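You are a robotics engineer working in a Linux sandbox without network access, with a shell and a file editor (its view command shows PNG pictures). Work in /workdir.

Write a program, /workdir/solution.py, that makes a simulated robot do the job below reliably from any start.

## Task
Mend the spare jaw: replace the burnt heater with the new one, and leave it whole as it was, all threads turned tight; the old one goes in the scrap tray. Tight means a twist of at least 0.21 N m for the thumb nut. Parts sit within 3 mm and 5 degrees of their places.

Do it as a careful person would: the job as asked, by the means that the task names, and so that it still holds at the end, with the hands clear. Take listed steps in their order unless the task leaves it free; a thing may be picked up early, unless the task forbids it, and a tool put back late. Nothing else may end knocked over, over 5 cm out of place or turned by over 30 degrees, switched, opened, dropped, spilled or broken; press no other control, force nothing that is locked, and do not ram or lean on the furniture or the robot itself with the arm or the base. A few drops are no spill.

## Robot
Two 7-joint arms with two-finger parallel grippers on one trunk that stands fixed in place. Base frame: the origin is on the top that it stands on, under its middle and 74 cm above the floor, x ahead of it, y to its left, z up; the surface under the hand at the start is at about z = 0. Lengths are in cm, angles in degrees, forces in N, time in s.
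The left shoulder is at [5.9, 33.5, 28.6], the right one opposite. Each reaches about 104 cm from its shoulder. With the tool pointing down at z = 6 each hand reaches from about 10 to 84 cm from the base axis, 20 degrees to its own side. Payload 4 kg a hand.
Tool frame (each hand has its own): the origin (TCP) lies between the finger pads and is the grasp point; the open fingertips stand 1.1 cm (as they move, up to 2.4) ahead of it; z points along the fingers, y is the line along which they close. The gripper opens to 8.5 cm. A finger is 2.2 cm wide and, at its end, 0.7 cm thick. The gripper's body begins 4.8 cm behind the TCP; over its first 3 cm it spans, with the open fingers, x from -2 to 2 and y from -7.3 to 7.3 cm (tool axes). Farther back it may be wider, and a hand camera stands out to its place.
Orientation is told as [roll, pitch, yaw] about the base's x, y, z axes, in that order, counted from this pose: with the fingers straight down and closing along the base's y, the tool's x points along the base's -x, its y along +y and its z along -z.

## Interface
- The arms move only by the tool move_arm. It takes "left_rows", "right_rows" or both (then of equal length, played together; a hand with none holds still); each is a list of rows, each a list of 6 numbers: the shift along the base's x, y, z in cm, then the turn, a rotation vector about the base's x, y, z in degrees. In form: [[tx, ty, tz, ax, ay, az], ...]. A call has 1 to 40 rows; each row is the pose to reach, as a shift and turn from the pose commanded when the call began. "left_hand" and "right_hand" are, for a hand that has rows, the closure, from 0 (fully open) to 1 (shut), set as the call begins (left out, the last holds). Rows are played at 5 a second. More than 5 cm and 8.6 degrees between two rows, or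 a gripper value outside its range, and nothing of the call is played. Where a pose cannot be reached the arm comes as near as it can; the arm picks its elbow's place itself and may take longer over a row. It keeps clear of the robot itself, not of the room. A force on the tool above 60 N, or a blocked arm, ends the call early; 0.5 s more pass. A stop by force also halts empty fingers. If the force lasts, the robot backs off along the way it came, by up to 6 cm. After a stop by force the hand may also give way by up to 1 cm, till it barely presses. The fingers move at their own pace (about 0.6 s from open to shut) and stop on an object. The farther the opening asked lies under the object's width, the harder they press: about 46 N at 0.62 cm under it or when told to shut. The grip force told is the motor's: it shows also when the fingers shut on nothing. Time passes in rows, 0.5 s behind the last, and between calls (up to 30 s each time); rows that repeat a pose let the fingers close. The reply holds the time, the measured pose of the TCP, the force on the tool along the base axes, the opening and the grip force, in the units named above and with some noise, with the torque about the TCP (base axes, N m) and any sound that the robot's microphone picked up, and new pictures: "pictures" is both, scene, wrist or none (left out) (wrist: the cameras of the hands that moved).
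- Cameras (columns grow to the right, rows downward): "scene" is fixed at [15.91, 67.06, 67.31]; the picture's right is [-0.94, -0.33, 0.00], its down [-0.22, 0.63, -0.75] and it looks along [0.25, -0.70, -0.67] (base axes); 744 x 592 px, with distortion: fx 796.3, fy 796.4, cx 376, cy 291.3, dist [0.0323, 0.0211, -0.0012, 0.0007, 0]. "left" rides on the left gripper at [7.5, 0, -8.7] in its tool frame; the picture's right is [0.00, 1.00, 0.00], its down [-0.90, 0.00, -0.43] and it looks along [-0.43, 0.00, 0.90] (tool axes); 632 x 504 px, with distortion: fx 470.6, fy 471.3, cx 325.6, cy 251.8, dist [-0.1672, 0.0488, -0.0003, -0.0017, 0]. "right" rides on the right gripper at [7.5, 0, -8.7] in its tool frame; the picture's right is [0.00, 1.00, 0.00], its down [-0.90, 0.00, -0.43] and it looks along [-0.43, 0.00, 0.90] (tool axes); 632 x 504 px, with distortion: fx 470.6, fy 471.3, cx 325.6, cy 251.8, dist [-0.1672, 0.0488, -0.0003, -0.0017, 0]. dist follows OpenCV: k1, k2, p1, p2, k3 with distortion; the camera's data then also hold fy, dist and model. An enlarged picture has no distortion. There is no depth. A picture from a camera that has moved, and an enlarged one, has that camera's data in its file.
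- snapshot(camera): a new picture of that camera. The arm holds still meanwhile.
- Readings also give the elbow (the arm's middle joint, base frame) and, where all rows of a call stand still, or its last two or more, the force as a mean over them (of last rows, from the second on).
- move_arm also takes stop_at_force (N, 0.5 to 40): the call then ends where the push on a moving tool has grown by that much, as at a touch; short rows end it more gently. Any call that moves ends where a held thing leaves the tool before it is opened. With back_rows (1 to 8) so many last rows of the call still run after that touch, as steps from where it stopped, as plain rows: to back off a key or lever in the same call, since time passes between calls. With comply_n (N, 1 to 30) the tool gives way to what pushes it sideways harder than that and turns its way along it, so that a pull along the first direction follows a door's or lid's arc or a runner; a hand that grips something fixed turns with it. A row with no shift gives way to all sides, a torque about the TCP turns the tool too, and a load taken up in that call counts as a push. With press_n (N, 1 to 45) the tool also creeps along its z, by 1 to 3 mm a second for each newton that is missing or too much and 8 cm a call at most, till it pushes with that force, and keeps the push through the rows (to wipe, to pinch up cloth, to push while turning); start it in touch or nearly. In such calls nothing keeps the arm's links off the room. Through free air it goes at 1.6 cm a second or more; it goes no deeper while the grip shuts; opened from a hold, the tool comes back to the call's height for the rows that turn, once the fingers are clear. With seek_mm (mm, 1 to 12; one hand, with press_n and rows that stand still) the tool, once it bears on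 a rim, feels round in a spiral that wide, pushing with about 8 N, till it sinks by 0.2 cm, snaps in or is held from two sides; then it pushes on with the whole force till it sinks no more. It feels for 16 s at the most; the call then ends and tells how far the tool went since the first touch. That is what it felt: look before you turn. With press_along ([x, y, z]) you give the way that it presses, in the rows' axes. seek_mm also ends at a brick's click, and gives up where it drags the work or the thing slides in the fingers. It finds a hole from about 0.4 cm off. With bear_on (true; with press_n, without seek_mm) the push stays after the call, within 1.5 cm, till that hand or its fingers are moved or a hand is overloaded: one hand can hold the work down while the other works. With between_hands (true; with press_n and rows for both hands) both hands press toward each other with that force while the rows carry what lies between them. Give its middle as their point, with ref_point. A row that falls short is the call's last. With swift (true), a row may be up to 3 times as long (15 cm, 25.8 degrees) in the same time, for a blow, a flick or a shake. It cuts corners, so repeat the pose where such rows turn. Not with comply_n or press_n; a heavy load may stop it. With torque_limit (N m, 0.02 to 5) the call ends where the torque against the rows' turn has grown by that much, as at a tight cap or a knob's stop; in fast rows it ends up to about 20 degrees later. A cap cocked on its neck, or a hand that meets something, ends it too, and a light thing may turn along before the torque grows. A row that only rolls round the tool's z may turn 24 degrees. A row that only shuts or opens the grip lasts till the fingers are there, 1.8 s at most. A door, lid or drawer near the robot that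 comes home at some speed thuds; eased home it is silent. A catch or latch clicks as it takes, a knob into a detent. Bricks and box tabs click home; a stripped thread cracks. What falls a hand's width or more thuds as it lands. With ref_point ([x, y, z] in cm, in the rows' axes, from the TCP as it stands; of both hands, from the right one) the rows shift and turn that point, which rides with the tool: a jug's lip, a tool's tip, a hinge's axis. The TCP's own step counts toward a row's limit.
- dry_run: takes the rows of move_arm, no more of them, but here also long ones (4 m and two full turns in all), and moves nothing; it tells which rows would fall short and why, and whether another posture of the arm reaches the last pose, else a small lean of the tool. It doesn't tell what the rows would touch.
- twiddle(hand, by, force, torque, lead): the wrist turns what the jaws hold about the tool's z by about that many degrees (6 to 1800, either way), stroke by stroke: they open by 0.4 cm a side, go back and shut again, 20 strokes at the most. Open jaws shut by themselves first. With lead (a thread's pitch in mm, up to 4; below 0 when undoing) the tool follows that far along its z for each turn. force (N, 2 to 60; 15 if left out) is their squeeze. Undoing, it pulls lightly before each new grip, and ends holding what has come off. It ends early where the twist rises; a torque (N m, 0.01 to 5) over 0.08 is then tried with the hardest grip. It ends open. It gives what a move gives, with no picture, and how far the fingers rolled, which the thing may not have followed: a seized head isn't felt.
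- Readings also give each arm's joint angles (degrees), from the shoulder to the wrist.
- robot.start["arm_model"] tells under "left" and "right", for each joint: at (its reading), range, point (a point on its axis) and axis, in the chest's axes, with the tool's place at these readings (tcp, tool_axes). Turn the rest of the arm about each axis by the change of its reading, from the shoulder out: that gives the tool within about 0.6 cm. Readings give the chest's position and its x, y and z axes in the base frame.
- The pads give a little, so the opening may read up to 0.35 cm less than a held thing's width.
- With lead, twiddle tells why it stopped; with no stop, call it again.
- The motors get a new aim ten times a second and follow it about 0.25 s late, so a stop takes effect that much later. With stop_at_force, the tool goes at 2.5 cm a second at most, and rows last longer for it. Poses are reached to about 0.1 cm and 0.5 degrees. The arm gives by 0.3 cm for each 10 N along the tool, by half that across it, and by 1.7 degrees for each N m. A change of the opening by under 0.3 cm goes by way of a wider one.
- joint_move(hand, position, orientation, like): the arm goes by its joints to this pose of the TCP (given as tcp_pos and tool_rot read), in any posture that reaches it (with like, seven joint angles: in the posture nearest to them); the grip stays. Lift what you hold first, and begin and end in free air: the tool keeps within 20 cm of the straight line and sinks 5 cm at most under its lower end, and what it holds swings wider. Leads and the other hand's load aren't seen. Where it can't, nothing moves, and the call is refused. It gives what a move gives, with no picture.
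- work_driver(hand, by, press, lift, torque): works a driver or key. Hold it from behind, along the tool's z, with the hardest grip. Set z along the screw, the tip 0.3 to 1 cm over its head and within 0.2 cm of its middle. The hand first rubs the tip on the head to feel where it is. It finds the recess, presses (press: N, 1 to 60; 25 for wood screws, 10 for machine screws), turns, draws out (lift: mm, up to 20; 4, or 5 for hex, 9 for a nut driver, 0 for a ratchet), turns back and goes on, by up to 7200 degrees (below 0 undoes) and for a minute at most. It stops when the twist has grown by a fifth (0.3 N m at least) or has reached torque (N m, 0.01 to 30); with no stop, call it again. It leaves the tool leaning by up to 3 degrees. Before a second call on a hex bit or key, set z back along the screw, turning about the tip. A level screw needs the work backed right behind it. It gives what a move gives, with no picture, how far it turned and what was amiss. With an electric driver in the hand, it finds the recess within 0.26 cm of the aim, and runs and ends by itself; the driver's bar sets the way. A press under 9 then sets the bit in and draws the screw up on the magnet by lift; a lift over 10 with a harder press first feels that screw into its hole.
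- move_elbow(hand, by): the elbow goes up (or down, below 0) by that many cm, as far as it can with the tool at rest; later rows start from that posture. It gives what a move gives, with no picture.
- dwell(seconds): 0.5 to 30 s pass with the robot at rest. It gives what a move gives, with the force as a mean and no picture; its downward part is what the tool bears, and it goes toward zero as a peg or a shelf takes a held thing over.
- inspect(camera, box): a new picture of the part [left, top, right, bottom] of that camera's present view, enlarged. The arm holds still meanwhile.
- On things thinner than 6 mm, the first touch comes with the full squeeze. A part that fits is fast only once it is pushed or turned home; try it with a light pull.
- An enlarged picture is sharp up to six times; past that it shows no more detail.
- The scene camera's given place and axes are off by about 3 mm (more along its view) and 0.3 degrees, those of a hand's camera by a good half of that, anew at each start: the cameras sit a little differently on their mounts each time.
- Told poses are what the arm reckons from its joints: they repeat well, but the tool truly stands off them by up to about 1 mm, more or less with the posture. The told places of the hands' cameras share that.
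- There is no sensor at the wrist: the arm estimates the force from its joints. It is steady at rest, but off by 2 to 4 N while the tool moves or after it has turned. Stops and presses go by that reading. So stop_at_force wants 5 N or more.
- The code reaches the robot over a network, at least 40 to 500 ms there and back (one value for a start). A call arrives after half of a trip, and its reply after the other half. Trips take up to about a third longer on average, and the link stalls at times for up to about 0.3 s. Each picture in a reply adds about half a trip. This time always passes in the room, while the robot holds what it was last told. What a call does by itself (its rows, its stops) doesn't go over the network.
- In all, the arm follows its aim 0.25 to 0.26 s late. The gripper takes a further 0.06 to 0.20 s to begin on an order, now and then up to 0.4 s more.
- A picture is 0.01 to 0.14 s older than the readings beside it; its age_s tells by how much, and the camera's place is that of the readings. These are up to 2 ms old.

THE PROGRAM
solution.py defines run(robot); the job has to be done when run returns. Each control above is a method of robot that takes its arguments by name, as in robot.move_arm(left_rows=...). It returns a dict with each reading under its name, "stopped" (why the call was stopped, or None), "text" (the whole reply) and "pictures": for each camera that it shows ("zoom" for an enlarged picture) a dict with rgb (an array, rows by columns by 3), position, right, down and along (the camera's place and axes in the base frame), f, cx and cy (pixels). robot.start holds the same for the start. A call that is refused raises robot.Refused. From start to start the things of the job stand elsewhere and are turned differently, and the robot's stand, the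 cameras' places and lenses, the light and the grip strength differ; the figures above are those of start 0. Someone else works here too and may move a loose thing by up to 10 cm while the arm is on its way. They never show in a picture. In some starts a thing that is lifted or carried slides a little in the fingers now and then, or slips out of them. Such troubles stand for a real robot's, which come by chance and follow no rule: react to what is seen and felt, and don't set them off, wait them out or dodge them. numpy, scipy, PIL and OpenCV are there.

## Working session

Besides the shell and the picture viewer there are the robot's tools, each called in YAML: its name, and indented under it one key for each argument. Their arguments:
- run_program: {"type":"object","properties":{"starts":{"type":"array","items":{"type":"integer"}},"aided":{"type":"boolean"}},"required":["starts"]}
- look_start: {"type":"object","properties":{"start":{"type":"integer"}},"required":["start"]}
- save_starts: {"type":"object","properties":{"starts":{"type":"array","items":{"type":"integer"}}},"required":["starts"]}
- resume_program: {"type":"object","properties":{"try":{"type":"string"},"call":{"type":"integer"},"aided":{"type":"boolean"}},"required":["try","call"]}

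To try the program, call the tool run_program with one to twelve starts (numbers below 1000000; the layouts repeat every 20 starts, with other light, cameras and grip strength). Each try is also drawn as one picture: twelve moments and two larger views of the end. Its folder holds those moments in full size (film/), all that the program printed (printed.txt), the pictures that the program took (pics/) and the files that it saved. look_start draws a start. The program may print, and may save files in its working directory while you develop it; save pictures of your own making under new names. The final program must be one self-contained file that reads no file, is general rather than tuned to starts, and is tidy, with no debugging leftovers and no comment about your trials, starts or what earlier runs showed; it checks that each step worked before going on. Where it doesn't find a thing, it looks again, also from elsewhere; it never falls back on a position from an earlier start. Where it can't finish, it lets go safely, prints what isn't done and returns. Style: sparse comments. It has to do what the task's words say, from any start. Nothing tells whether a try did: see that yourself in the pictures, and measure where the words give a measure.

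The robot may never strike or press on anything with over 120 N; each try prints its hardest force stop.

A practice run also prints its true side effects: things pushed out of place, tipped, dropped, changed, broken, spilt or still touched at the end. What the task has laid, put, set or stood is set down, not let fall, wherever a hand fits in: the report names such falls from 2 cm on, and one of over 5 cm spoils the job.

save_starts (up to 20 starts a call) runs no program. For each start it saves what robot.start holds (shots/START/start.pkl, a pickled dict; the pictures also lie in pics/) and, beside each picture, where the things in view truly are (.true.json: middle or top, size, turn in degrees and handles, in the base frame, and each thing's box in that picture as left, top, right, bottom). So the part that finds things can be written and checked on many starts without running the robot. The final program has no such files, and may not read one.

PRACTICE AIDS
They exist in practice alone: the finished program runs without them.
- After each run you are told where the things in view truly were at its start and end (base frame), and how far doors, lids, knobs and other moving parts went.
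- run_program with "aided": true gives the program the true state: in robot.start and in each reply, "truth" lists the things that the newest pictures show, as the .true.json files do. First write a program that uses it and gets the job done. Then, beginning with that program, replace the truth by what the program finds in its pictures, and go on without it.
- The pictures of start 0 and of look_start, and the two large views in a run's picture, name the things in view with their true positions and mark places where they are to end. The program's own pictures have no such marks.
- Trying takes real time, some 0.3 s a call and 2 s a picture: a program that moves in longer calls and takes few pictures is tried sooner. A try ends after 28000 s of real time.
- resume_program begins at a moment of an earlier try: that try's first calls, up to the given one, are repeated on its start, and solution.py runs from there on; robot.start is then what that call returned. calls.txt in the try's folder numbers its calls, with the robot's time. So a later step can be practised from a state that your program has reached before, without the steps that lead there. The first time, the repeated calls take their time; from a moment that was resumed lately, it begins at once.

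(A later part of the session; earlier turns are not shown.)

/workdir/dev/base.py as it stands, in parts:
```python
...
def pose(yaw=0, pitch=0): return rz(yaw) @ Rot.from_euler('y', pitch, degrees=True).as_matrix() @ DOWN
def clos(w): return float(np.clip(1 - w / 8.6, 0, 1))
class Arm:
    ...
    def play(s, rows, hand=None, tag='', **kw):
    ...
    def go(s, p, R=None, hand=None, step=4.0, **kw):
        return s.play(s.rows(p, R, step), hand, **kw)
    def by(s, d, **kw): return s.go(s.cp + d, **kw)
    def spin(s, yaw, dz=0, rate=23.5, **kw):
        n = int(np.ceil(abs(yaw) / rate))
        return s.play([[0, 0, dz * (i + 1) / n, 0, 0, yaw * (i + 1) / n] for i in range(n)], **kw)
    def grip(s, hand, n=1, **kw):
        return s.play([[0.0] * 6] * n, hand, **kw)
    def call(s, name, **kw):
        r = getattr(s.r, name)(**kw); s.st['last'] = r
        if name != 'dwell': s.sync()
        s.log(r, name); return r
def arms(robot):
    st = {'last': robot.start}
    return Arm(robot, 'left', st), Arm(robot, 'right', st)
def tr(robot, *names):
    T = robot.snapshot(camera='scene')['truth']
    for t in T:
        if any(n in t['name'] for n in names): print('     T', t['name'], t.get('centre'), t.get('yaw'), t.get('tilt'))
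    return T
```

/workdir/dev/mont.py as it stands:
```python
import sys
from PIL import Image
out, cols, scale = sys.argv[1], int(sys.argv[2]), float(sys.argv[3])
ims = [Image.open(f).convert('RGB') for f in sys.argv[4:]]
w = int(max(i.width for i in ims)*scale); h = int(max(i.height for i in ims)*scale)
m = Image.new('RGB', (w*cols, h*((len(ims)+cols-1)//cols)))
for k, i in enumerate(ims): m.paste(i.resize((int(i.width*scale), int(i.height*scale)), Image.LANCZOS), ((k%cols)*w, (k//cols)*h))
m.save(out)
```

```bash
cd /workdir
cat > dev/e5.py <<'EOF'
def put(A, p, **kw):
    A.go(np.array(p) + [0, 0, 0.6])
    A.go(np.array(p) + [0, 0, -0.3], step=0.1, stop_at_force=6, tag='put', **kw)
def unscrew(A, xy):
    A.go([*xy, 13], pose(0), hand=clos(4.2), pictures='wrist')
    A.go([*xy, 9.8], pictures='wrist')
    for i in range(12):
        A.grip(1.0)
        A.spin(240, 0.125 * 240 / 360, tag='undo')
        if i >= 7:
            z = A.cp.copy()
            r = A.by([0, 0, 0.6], step=0.1, stop_at_force=14, tag='pull')
            if not r['stopped']: return
            A.go(z)
        A.grip(clos(3.8))
        A.spin(-240)
def run(robot):
    L, R = arms(robot)
    R.go([32, -45, 45], pose(-20))
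    L.go([30, 15, 36], pose(0))
    S = [(31.5, 1.2), (31.5, -11.2)]
    P = [(19, -3), (19, -10), (22, 5), (19, -17)]
    for k in range(2):
        L.go([*S[k], 16], pose(0))
        unscrew(L, S[k])
        L.go([*S[k], 13], pictures='wrist', tag='nut up')
        L.spin(-150)
        L.go([*P[k], 13], pose(90), pictures='wrist')
        put(L, [*P[k], 2.4])
        L.grip(clos(4.2), pictures='wrist')
        L.go([*P[k], 6], pictures='wrist')
        L.go([*P[k], 14], pictures='wrist')
    for k in range(2):
        L.go([*S[k], 13], hand=clos(3.5), pictures='wrist')
        L.go([*S[k], 8.6], pictures='wrist')
        L.grip(1.0, pictures='wrist')
        L.go([*S[k], 12], step=0.5, pictures='wrist', tag='sleeve up')
        L.go([*P[k + 2], 12])
        put(L, [*P[k + 2], 2.8])
        L.grip(clos(3.5))
        L.go([*P[k + 2], 6], pictures='wrist')
        L.go([*P[k + 2], 14])
    C = (31.5, -5)
    L.go([*C, 16], hand=clos(4.4), pictures='wrist')
    L.go([*C, 6.8], pictures='wrist')
    L.grip(1.0, pictures='wrist')
    L.go([*C, 12], step=0.5, pictures='wrist', tag='bar up')
    L.go([41, -5, 12], pictures='wrist')
    put(L, [41, -5, 2.8])
    L.grip(clos(4.4))
    L.go([41, -5, 10], pictures='wrist')
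    L.go([41, -5, 16])
    L.go([*C, 16], hand=clos(3.0), pictures='both')
    L.go([*C, 11], pictures='wrist')
    tr(robot, 'nut', 'sleeve', 'bar', 'heater')
EOF
cat dev/base.py dev/e5.py > solution.py
```

```text
(no output)
```

run_program:
  starts: [0]
  aided: true

```text
start 0: the program crashed; ended at 254 s after 115 calls; force stops 2, the hardest at 69 N; side effects: sj nut1 is still touched; picture: runs/006_start0/film.png
truly, at the start (base frame, cm): new heater middle [27.7, 23.2, 0.8], turned 152.0 degrees; crimp bar middle [31.5, -5.0, 5.0], turned -90.0 degrees; spacer sleeve middle [31.5, 1.2, 6.6], turned -90.0 degrees; spacer sleeve middle [31.5, -11.2, 6.6], turned -90.0 degrees; thumb nut middle [31.5, 1.2, 8.2], turned -90.0 degrees; thumb nut middle [31.5, -11.2, 8.2], turned -90.0 degrees; scrap top [31.5, -30.0, 0.5], turned -90.0 degrees; leaflet middle [60.8, -8.4, 13.3], turned -101.0 degrees; scrap tray middle [31.5, -30.0, 1.5], turned -90.0 degrees
truly, at the end (base frame, cm): new heater middle [27.7, 23.2, 0.8], turned 152.0 degrees; crimp bar middle [31.5, -5.0, 5.0], turned -90.0 degrees; spacer sleeve middle [22.0, 5.0, 0.8], turned -90.0 degrees; spacer sleeve middle [31.5, -11.2, 6.6], turned -90.0 degrees; thumb nut middle [19.0, -3.1, 0.8], turned 0.0 degrees; thumb nut middle [31.5, -11.2, 8.8], turned -80.0 degrees; scrap top [31.5, -30.0, 0.5], turned -90.0 degrees; scrap tray middle [31.5, -30.0, 1.5], turned -90.0 degrees; leaflet middle [60.8, -8.4, 13.3], turned -101.0 degrees
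[0.1, -0.1, 89.9] e [-0.1   0.   -0.04] F [-1.2, 1.3, -1.9] M [-0.17, -0.01, 0.06] w 3.52 0.1 j [44, 40, -26, 88, 20, 57, 14]
t=246.2  l [31.38, -11.25, 8.54] [-0.1, 0.1, 89.8] e [-0.12 -0.05 -0.06] F [1.3, 0.4, -1.4] M [-0.1, 0.27, 0.1] w 3.52 0.0 j [45, 44, -24, 90, 22, 51, 13]
t=247.4  l [31.49, -11.18, 8.66] [-0.2, 0.1, 89.9] e [-0.01  0.02  0.06] F [2.2, 0.7, -1.7] M [-0.02, 0.1, -0.03] w 2.75 46.1 j [45, 44, -24, 90, 22, 51, 13]
t=250.6 sleeve up l [31.51, -10.81, 10.63] [0.5, -0.9, 89.9] e [0.01 0.39 0.  ] F [-2.3, 0.8, -7.8] M [0.16, 0.08, -0.09] w 2.82 45.8 j [45, 42, -25, 88, 20, 55, 14]
     | stops so far: 1, the hardest at 60 N
     | stopped in row 7 (left hand): the force on the tool passed its limit at 60 N (the readings are from after the stop); the commanded pose is now the measured one
t=252.2  l [30.96, -12.72, 11.99] [-9.7, -3.8, 86.1] e [ 0.6  -0.99  1.24] F [2.9, -2.2, 2.3] M [0.1, 0.25, 0.07] w 0.0 33.7 j [53, 41, -24, 88, 31, 57, 5]
     | stops so far: 2, the hardest at 60 N
     | stopped in row 4 (left hand): the arm was blocked; the commanded pose is now the measured one
t=253.3  l [30.22, -13.05, 11.95] [-12.5, -5.0, 87.6] e [-0.15 -1.33  1.19] F [0.2, -1.4, 0.1] M [0.29, 0.13, 0.07] w 0.0 34.0 j [57, 41, -22, 88, 33, 58, 0]
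     | stops so far: 3, the hardest at 69 N
     | stopped in row 3 (left hand): the force on the tool passed its limit at 69 N (the readings are from after the stop); the commanded pose is now the measured one
Traceback (most recent call last):
  File "solution.py", line 99, in run
    put(L, [*P[k + 2], 2.8])
    ~~~^^^^^^^^^^^^^^^^^^^^^
  File "solution.py", line 63, in put
    A.go(np.array(p) + [0, 0, -0.3], step=0.1, stop_at_force=6, tag='put', **kw)
    ~~~~^^^^^^^^^^^^^^^^^^^^^^^^^^^^^^^^^^^^^^^^^^^^^^^^^^^^^^^^^^^^^^^^^^^^^^^^
  File "solution.py", line 42, in go
    return s.play(s.rows(p, R, step), hand, **kw)
           ~~~~~~^^^^^^^^^^^^^^^^^^^^^^^^^^^^^^^^
  File "solution.py", line 25, in play
    r = s.r.move_arm(**kw); s.st['last'] = r
Refused: the rows must be a list of 1 to 40 entries
```

```bash
cd /workdir; grep -E "undo|pull|put|\|| up " runs/006_start0/printed.txt | sed -e 's/, /,/g' | cut -c1-190
```

```text
t=16.3 undo l [31.46,1.15,9.92] [0.1,-0.1,-119.9] e [-0.04 -0.05  0.04] F [0.8,0.6,7.6] M [0.27,0.31,-0.18] w 2.82 45.8 j [95,48,71,113,-53,61,-60]
t=26.2 undo l [31.46,1.15,9.94] [0.1,-0.1,-119.8] e [-0.04 -0.05 -0.03] F [0.9,1.6,7.2] M [0.03,0.43,-0.08] w 2.82 45.7 j [96,48,72,113,-54,62,-59]
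t=36.5 undo l [31.44,1.16,10.04] [0.2,-0.1,-119.7] e [-0.06 -0.04 -0.01] F [-2.1,3.3,7.7] M [0.04,0.34,-0.08] w 2.82 45.7 j [96,48,72,113,-54,62,-60]
t=47.1 undo l [31.43,1.12,10.13] [0.1,-0.3,-120.0] e [-0.07 -0.08 -0.  ] F [-0.7,2.6,8.4] M [-0.21,0.28,-0.14] w 2.82 46.1 j [95,48,72,113,-53,62,-59]
t=57.2 undo l [31.46,1.15,10.23] [0.1,-0.3,-119.9] e [-0.04 -0.05  0.01] F [-0.4,3.5,6.4] M [0.02,0.28,-0.07] w 2.82 45.8 j [97,51,76,113,-56,66,-57]
t=67.8 undo l [31.47,1.16,10.33] [0.1,0.0,-119.9] e [-0.03 -0.04  0.03] F [2.0,0.7,6.8] M [0.03,0.35,-0.03] w 2.82 45.9 j [96,49,74,112,-54,64,-58]
t=77.7 undo l [31.49,1.19,10.34] [0.2,-0.1,-120.0] e [-0.01 -0.01 -0.04] F [3.5,0.2,5.7] M [0.29,0.32,-0.13] w 2.82 45.4 j [95,47,71,112,-52,61,-60]
t=87.8 undo l [31.49,1.17,10.4] [0.1,-0.1,-119.8] e [-0.01 -0.03 -0.07] F [3.3,1.0,7.4] M [0.07,0.58,0.0] w 2.82 46.1 j [97,50,76,112,-55,65,-58]
t=89.9 pull l [31.48,1.17,10.41] [0.1,0.0,-120.0] e [-0.02 -0.03  0.  ] F [-2.5,-0.2,0.3] M [0.02,-0.12,0.03] w 2.82 45.4 j [97,50,75,112,-55,65,-58]
     | stopped in row 6 (left hand): the force on the tool changed by as much as was asked; the commanded pose now lies on the row's line,as far along as the tool got
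t=100.4 undo l [31.47,1.2,10.64] [0.1,-0.1,-119.9] e [-0.03  0.    0.09] F [-2.3,3.2,0.5] M [-0.25,-0.13,-0.01] w 2.82 46.0 j [97,51,77,112,-56,66,-57]
t=102.5 pull l [31.47,1.2,10.64] [0.1,0.0,-120.1] e [-0.03  0.    0.  ] F [0.0,0.5,-1.1] M [0.08,0.13,-0.05] w 2.82 46.0 j [97,51,77,112,-55,66,-57]
     | stopped in row 6 (left hand): the force on the tool changed by as much as was asked; the commanded pose now lies on the row's line,as far along as the tool got
t=113.8 undo l [31.48,1.19,10.65] [-0.1,0.0,-119.9] e [-0.02 -0.01  0.02] F [-0.7,-3.1,-1.6] M [0.32,-0.11,-0.02] w 2.82 45.8 j [97,50,76,112,-55,66,-58]
t=115.7 pull l [31.51,1.19,11.22] [-0.2,0.1,-120.0] e [ 0.01 -0.01 -0.01] F [0.5,0.9,-1.8] M [-0.08,0.16,-0.02] w 2.82 45.5 j [97,50,77,112,-54,67,-58]
t=116.6 nut up l [31.46,1.19,13.02] [-0.1,0.0,-120.0] e [-0.04 -0.01  0.02] F [0.3,1.9,-1.5] M [-0.26,0.07,-0.01] w 2.82 46.0 j [98,48,79,110,-52,68,-60]
t=124.8 put l [19.04,-3.03,2.49] [0.1,0.0,90.1] e [ 0.04 -0.03  0.  ] F [-0.9,-0.8,1.0] M [0.14,-0.09,-0.09] w 2.82 45.9 j [52,40,-25,118,35,29,-13]
     | stopped in row 9 (left hand): the force on the tool changed by as much as was asked; the commanded pose now lies on the row's line,as far along as the tool got
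t=139.1 undo l [31.47,-11.19,9.91] [0.0,0.0,-120.0] e [-0.03  0.01  0.03] F [-0.3,-0.4,1.9] M [0.1,-0.16,-0.12] w 2.82 45.4 j [93,52,61,92,-49,66,-81]
t=149.9 undo l [31.45,-11.23,9.99] [0.1,-0.2,-119.8] e [-0.05 -0.03  0.02] F [-2.9,2.8,1.3] M [-0.1,-0.01,-0.04] w 2.82 45.9 j [95,55,66,92,-53,70,-78]
t=160.2 undo l [31.46,-11.21,10.06] [0.1,0.0,-120.0] e [-0.04 -0.01  0.01] F [0.1,0.8,1.3] M [0.09,-0.07,-0.05] w 2.82 46.3 j [95,54,64,92,-51,68,-79]
t=170.6 undo l [31.45,-11.22,10.14] [0.1,0.0,-119.8] e [-0.05 -0.02  0.01] F [0.5,0.1,0.8] M [0.14,0.11,-0.08] w 2.82 45.8 j [96,56,69,92,-55,72,-77]
t=181.4 undo l [31.44,-11.27,10.2] [0.1,-0.1,-119.9] e [-0.06 -0.07 -0.02] F [-1.5,2.4,2.2] M [0.0,-0.01,-0.08] w 2.82 45.6 j [96,55,67,92,-54,70,-78]
t=191.8 undo l [31.44,-11.28,10.28] [0.1,-0.1,-119.6] e [-0.06 -0.08 -0.02] F [-0.8,2.8,2.7] M [-0.21,0.27,-0.06] w 2.82 45.6 j [96,56,69,92,-55,72,-77]
t=202.2 undo l [31.42,-11.26,10.36] [0.1,-0.1,-119.7] e [-0.08 -0.06 -0.02] F [-0.9,3.1,1.2] M [-0.18,0.14,0.0] w 2.82 45.4 j [96,55,67,91,-53,71,-78]
t=213.0 undo l [31.47,-11.24,10.43] [0.0,-0.1,-119.8] e [-0.03 -0.04 -0.04] F [-0.4,-0.1,0.8] M [0.05,0.2,-0.03] w 2.82 45.2 j [96,55,67,91,-53,71,-78]
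t=214.9 pull l [31.47,-11.24,10.44] [0.0,0.0,-119.9] e [-0.03 -0.04 -0.63] F [-1.2,-3.1,-12.3] M [-0.11,-0.06,-0.02] w 2.82 45.5 j [96,55,67,91,-53,71,-78]
t=215.9 nut up l [31.49,-11.22,10.78] [-0.2,0.4,-120.0] e [-0.01 -0.02 -2.22] F [4.4,-10.0,-43.5] M [-0.25,-0.27,-0.04] w 2.82 45.4 j [96,55,67,91,-52,71,-79]
     | stopped in row 7 (left hand): the held thing left the tool; the commanded pose is now the measured one
t=224.2 put l [18.88,-10.03,2.42] [-0.2,0.0,89.8] e [-0.12 -0.03  0.  ] F [1.0,0.9,1.1] M [-0.1,0.27,-0.19] w 0.0 37.0 j [60,44,-20,105,25,35,-5]
     | stopped in row 9 (left hand): the force on the tool changed by as much as was asked; the commanded pose now lies on the row's line,as far along as the tool got
t=234.4 sleeve up l [31.41,1.21,12.0] [-0.3,0.1,89.8] e [-0.09  0.01  0.  ] F [0.8,1.0,-2.2] M [-0.15,0.15,-0.33] w 2.11 46.7 j [33,30,-26,109,19,44,21]
t=239.9 put l [21.94,5.0,2.82] [-0.1,0.1,89.8] e [-0.06  0.    0.  ] F [1.0,-0.7,-1.5] M [0.05,0.27,-0.06] w 2.11 45.4 j [48,34,-16,130,28,19,2]
     | stopped in row 10 (left hand): the force on the tool changed by as much as was asked; the commanded pose now lies on the row's line,as far along as the tool got
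t=250.6 sleeve up l [31.51,-10.81,10.63] [0.5,-0.9,89.9] e [0.01 0.39 0.  ] F [-2.3,0.8,-7.8] M [0.16,0.08,-0.09] w 2.82 45.8 j [45,42,-25,88,20,55,14]
     | stops so far: 1,the hardest at 60 N
     | stopped in row 7 (left hand): the force on the tool passed its limit at 60 N (the readings are from after the stop); the commanded pose is now the measured one
     | stops so far: 2,the hardest at 60 N
     | stopped in row 4 (left hand): the arm was blocked; the commanded pose is now the measured one
     | stops so far: 3,the hardest at 69 N
     | stopped in row 3 (left hand): the force on the tool passed its limit at 69 N (the readings are from after the stop); the commanded pose is now the measured one
    put(L,[*P[k + 2],2.8])
  File "solution.py",line 63,in put
    A.go(np.array(p) + [0,0,-0.3],step=0.1,stop_at_force=6,tag='put',**kw)
```

```bash
cd /workdir; sed -n '3,13p' runs/006_start0/printed.txt | sed -e 's/, /,/g' | cut -c1-190; cd runs/006_start0/pics; ls *.png | tr '\n' ' '; python3 ../../../dev/mont.py /workdir/pics/a.png 4 0.75 $(ls *left.png | sed -n '4,8p;16,22p')
```

```text
t=7.8  l [31.45,1.23,15.97] [0.1,0.1,0.0] e [-0.05  0.03 -0.03] F [-1.6,0.6,-0.7] M [-0.1,-0.32,-0.03] w 8.51 0.0 j [19,31,-46,105,27,55,103]
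t=9.2  l [31.48,1.22,13.0] [0.1,0.1,0.0] e [-0.02  0.02  0.  ] F [0.0,0.1,-0.3] M [-0.11,0.01,-0.12] w 4.16 0.1 j [21,34,-44,108,30,51,100]
t=10.2  l [31.51,1.17,9.78] [0.2,0.1,-0.1] e [ 0.01 -0.03 -0.02] F [1.2,-0.1,1.9] M [0.0,0.18,-0.05] w 4.16 0.1 j [23,37,-41,110,33,46,97]
t=12.2  l [31.51,1.22,9.82] [0.2,0.1,0.0] e [0.01 0.02 0.02] F [0.6,2.4,2.3] M [-0.09,0.07,0.03] w 2.82 45.9 j [23,37,-41,110,33,46,97]
t=16.3 undo l [31.46,1.15,9.92] [0.1,-0.1,-119.9] e [-0.04 -0.05  0.04] F [0.8,0.6,7.6] M [0.27,0.31,-0.18] w 2.82 45.8 j [95,48,71,113,-53,61,-60]
t=17.4  l [31.54,1.21,9.9] [0.2,-0.1,-120.1] e [0.04 0.01 0.02] F [2.2,-0.1,7.5] M [0.21,0.28,-0.07] w 3.81 0.1 j [95,47,71,113,-53,61,-60]
t=21.2  l [31.54,1.23,9.83] [-0.1,0.3,0.0] e [ 0.04  0.03 -0.05] F [1.0,0.0,0.7] M [0.05,0.21,-0.04] w 3.81 0.0 j [9,54,-72,109,58,65,75]
t=22.6  l [31.53,1.25,9.85] [0.0,0.2,0.1] e [ 0.03  0.05 -0.03] F [1.2,0.5,1.2] M [0.07,0.14,-0.01] w 2.82 46.0 j [9,54,-72,109,58,65,75]
t=26.2 undo l [31.46,1.15,9.94] [0.1,-0.1,-119.8] e [-0.04 -0.05 -0.03] F [0.9,1.6,7.2] M [0.03,0.43,-0.08] w 2.82 45.7 j [96,48,72,113,-54,62,-59]
t=27.9  l [31.55,1.22,9.92] [0.0,0.1,-120.0] e [ 0.05  0.02 -0.05] F [3.1,-1.4,6.0] M [0.36,0.2,-0.08] w 3.81 0.0 j [95,48,72,113,-54,62,-59]
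t=31.7  l [31.58,1.21,9.97] [-0.1,0.0,-0.1] e [0.08 0.01 0.  ] F [0.3,0.2,1.6] M [-0.04,-0.02,0.05] w 3.81 0.1 j [9,52,-70,110,57,63,76]
000_left.png 000_right.png 000_scene.png 005_left.png 006_left.png 068_left.png 070_left.png 074_left.png 075_left.png 076_left.png 079_left.png 080_left.png 120_left.png 122_left.png 126_left.png 127_left.png 128_left.png 129_left.png 130_left.png 131_left.png 132_left.png 138_left.png 140_left.png 141_left.png 142_left.png 143_left.png 
```

View /workdir/pics/a.png

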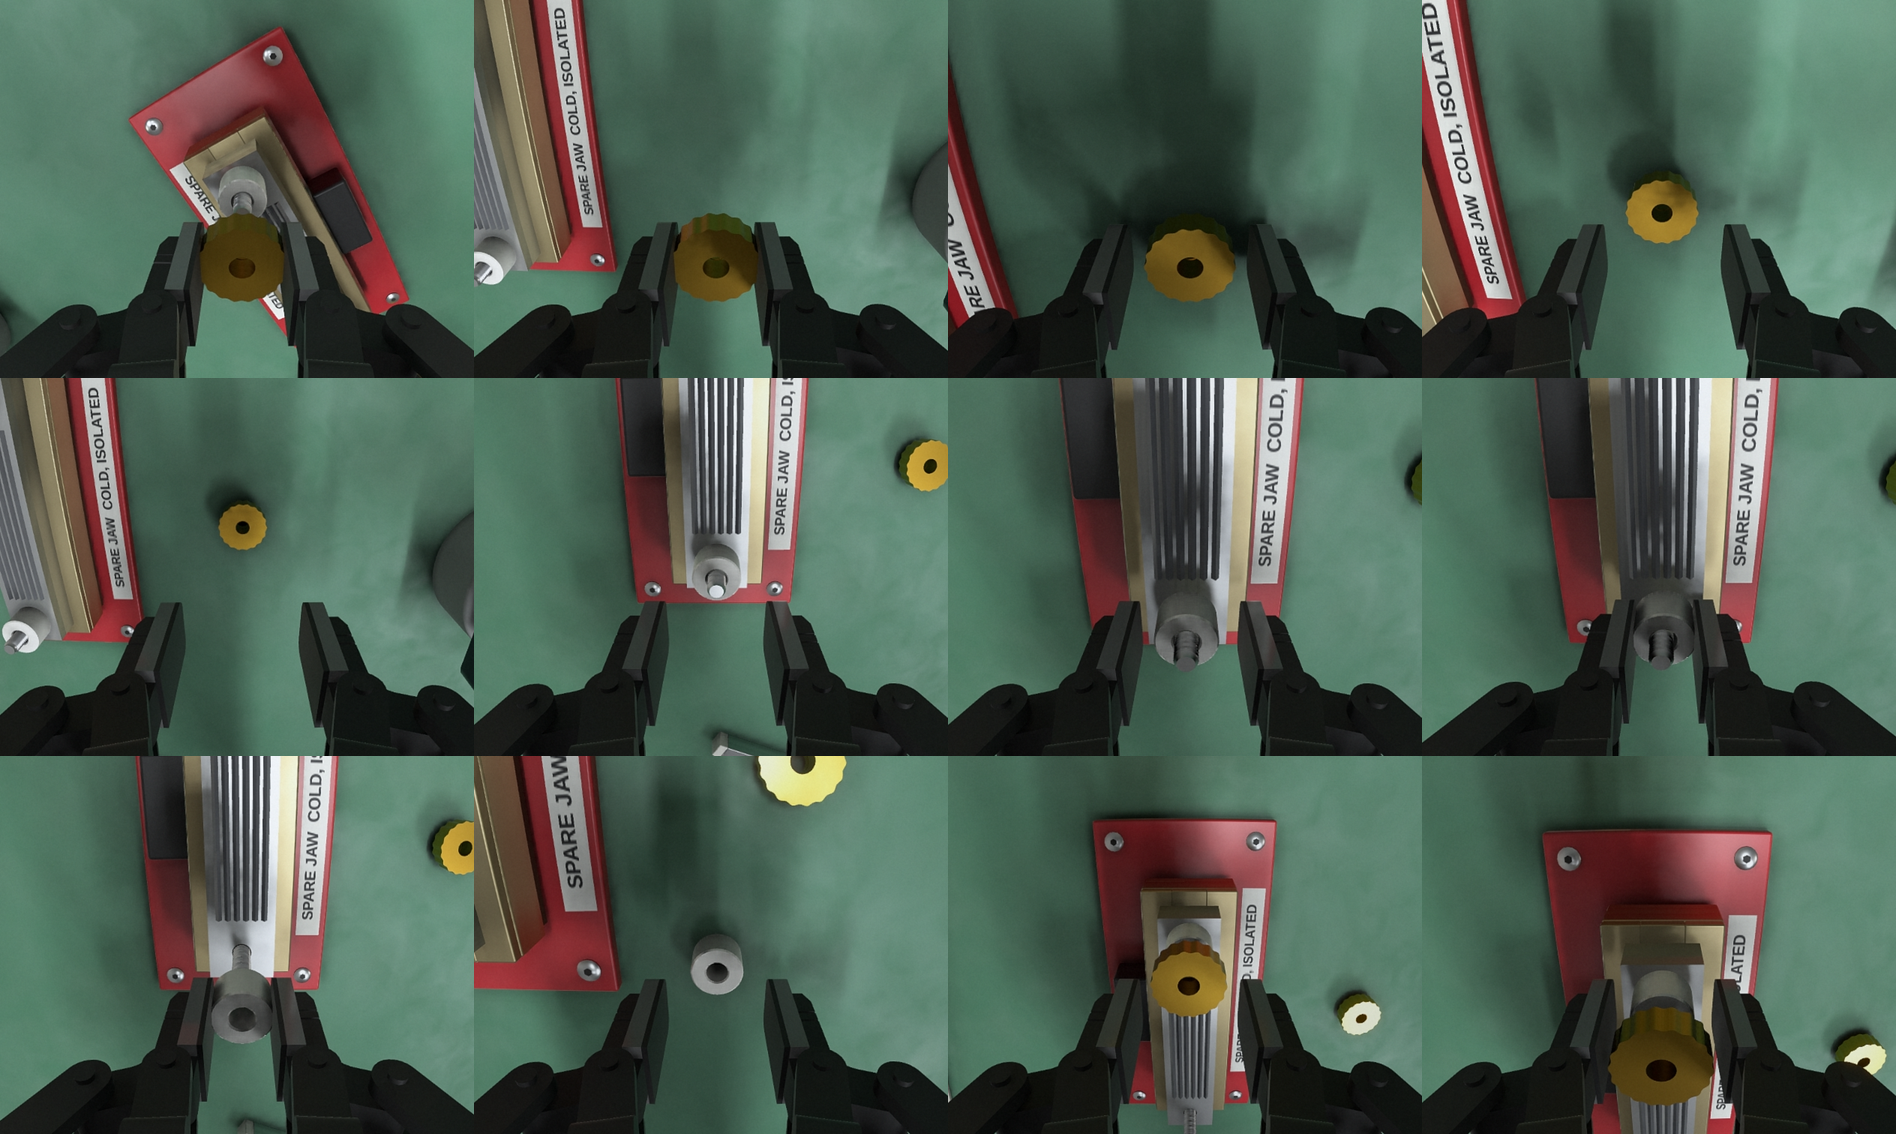

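```bash
cd /workdir
cat > dev/e6.py <<'EOF'
def put(A, p, **kw):
    A.go(np.array(p) + [0, 0, 0.6])
    A.go(np.array(p) + [0, 0, -0.2], step=0.15, stop_at_force=6, tag='put', **kw)
def stroke(A, yaw, dz, extra, hand, **kw):
    n = int(np.ceil(abs(yaw) / 23.5))
    return A.play([[0.0] * 6] * 3 + [[0, 0, dz * (i + 1) / n + extra * min(1, (i + 1) / 3), 0, 0, yaw * (i + 1) / n] for i in range(n)], hand, **kw)
Y0 = 10
def unscrew(A, xy):
    A.go([*xy, 13], pose(Y0), hand=clos(4.2), pictures='wrist')
    A.go([*xy, 9.8])
    for i in range(18):
        stroke(A, 180, 0.0625, 0.4, 1.0, tag='undo')
        if A.cp[2] - A.p[2] < 0.25:
            A.by([0, 0, 0.4], step=0.2, tag='pull')
            if A.cp[2] - A.p[2] < 0.2: return
            A.by([0, 0, -0.4])
        stroke(A, -180, 0, -0.4, clos(3.8))
    raise SystemExit
def where(robot, name, near):
    T = [t for t in robot.snapshot(camera='left')['truth'] if name in t['name'] and 'centre' in t]
    t = min(T, key=lambda t: np.hypot(*(np.array(t['centre'][:2]) - near[:2])))
    print('     T', t['name'], t['centre'], t['yaw'], t['tilt'])
    return t
def pick(robot, A, name, p, yaw, w):
    p = np.array(p, float)
    A.go([p[0], p[1], 14], pose(yaw), hand=clos(w))
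    for i in range(3):
        A.go([p[0], p[1], 7.5], pose(yaw))
        t = where(robot, name, p)
        if np.hypot(*(np.array(t['centre'][:2]) - p[:2])) < 0.25: break
        print('MOVED', name); p[:2] = t['centre'][:2]
        if 'bar' in name or 'heater' in name: yaw = (t['yaw'] - 10) % 180 + 10
        A.go([A.cp[0], A.cp[1], 14]); A.go([p[0], p[1], 14], pose(yaw))
    A.go(p, step=1.5); A.grip(1.0, tag='grip')
    A.go([p[0], p[1], 13], pictures='wrist')
def insert(robot, A, name, xy, z0, z1, offs):
    A.go([*xy, 13], pose(90), pictures='wrist')
    for o in offs:
        A.go([xy[0] + o[0], xy[1] + o[1], z0])
        if o is offs[0]: where(robot, name, np.array(xy))
        A.go([xy[0] + o[0], xy[1] + o[1], z1 - 0.25], step=0.12, stop_at_force=8, tag='INS %s %s want %.2f' % (name, o, z1))
        if A.p[2] < z1 + 0.2: break
        A.go([xy[0] + o[0], xy[1] + o[1], z0])
    where(robot, name, np.array(xy))
def run(robot):
    L, R = arms(robot)
    T = robot.start['truth']
    C = np.array([t for t in T if 'bar' in t['name']][0]['centre'][:2])
    H = [t for t in T if 'heater' in t['name']][0]
    k = int(robot.start['pictures']['left']['f'] * 10) % 2
    offs = [(o * k, o * (1 - k)) for o in (0.25, 0.18, 0.12, 0.07, 0)]
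    R.go([35, -48, 48], pose(-20))
    L.go([30, 15, 36], pose(0))
    S = [C + (0, 6.2), C + (0, -6.2)]
    P = [C + (-11.5, 1), C + (-11.5, -5), C + (-11.5, -11), C + (-11.5, -17)]
    for y in (10, 100, 190):
        L.go([*C, 20], pose(y), pictures='wrist')
    L.spin(-100)
    for k in range(2):
        L.go([*S[k], 16], pose(90))
        unscrew(L, S[k])
        dz = L.cp[2] - 0.8 - 0.75 - 7.4
        L.go([*S[k], 13], pictures='wrist', tag='nut up')
        L.go([*P[k], 13], pose(90))
        put(L, [*P[k], 2.4])
        L.grip(clos(4.2))
        L.go([*P[k], 14])
    for k in range(2):
        L.go([*S[k], 13], hand=clos(3.5), pictures='wrist')
        L.go([*S[k], 8.6])
        L.grip(1.0)
        L.go([*S[k], 12], step=0.5, pictures='wrist', tag='sleeve up')
        L.go([*P[k + 2], 12])
        put(L, [*P[k + 2], 2.8])
        L.grip(clos(3.5))
        L.go([*P[k + 2], 14])
    B = C + (10, 0)
    L.go([*C, 16], hand=clos(4.4), pictures='wrist')
    L.go([*C, 6.8])
    L.grip(1.0, pictures='wrist')
    L.go([*C, 12], step=0.4, pictures='wrist', tag='bar up')
    L.go([*B, 12], pictures='wrist')
    put(L, [*B, 2.8])
    L.grip(clos(4.4))
    L.go([*B, 16])
    L.go([*C, 16], hand=clos(3.0), pictures='both')
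    L.go([*C, 11])
    h = where(robot, 'burnt', C)
    zt = h['foot_top_z'][1] - 0.75 + 2.37
    L.go([*C, zt], step=1); L.grip(1.0, pictures='wrist', tag='burnt')
    L.go([*C, 12.5], step=0.6, pictures='wrist')
    Y = C + (0, -23)
    L.go([*Y, 12.5], pictures='wrist')
    put(L, [*Y, 0.4 + 0.85 + 2.37])
    L.grip(clos(3.0)); L.go([*Y, 14], pictures='wrist')
    L.go([*C, 14], pictures='wrist')
    L.go([*C, 14], pose(10), pictures='wrist')
    pick(robot, L, 'new', [*H['centre'][:2], 0.85 + 2.37], (H['yaw'] - 10) % 180 + 10, 3.0)
    insert(robot, L, 'new', C, zt + 1.0, zt, offs)
    L.grip(clos(3.0)); L.go([*C, 14], pictures='wrist')
    pick(robot, L, 'bar', [*B, 2.8], 90, 4.4)
    insert(robot, L, 'bar', C, 11.5, 6.8, offs)
    L.grip(clos(4.4)); L.go([*C, 14], pictures='wrist')
    for k in range(2):
        pick(robot, L, 'sleeve', [*P[k + 2], 2.8], 90, 3.5)
        insert(robot, L, 'sleeve', S[k], 11.5, 8.6, offs)
        L.grip(clos(3.5)); L.go([*S[k], 14], pictures='wrist')
    for k in range(2):
        pick(robot, L, 'nut', [*P[k], 2.4], 90, 4.2)
        xy = S[k] + (offs[2] if k == 0 else offs[4])
        L.go([*xy, 13], pose(190), pictures='wrist')
        L.go([*xy, 11.2])
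        L.go([*xy, 10.0], step=0.1, stop_at_force=6, tag='NUT on')
        where(robot, 'nut', xy)
        for i in range(3):
            stroke(L, -180, -0.0625, -0.2, 1.0, tag='NUT start')
            L.by([0, 0, 0.6], step=0.2, tag='NUT pull')
            held = L.cp[2] - L.p[2] > 0.25
            where(robot, 'nut', xy)
            if held: L.by([0, 0, -0.4]); break
            xy = S[k]
            L.go([*xy, L.cp[2]]); L.spin(180); L.by([0, 0, -0.4])
        for i in range(16):
            stroke(L, 180, 0, 0, clos(3.8))
            L.go([*S[k], L.cp[2]], hand=1.0)
            r = L.spin(-180, -0.0625, torque_limit=0.25, tag='NUT in')
            if r['stopped']:
                t = where(robot, 'nut', xy)
                if t['centre'][2] < 8.25: break
                L.grip(clos(3.8)); L.go(L.cp, pose(10))
        if k == 0:
            L.call('twiddle', hand='left', by=90, force=30, lead=1.25, torque=0.3)
        else:
            L.spin(15); L.spin(-40, rate=2, torque_limit=0.3, tag='NUT tight')
        where(robot, 'nut', xy)
        L.grip(clos(4.2)); L.go([*S[k], 14], pictures='wrist'); L.go([*S[k], 14], pose(90))
    L.go([*C, 22], pictures='both')
EOF
cat dev/base.py dev/e6.py > solution.py
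```

```text
(no output)
```

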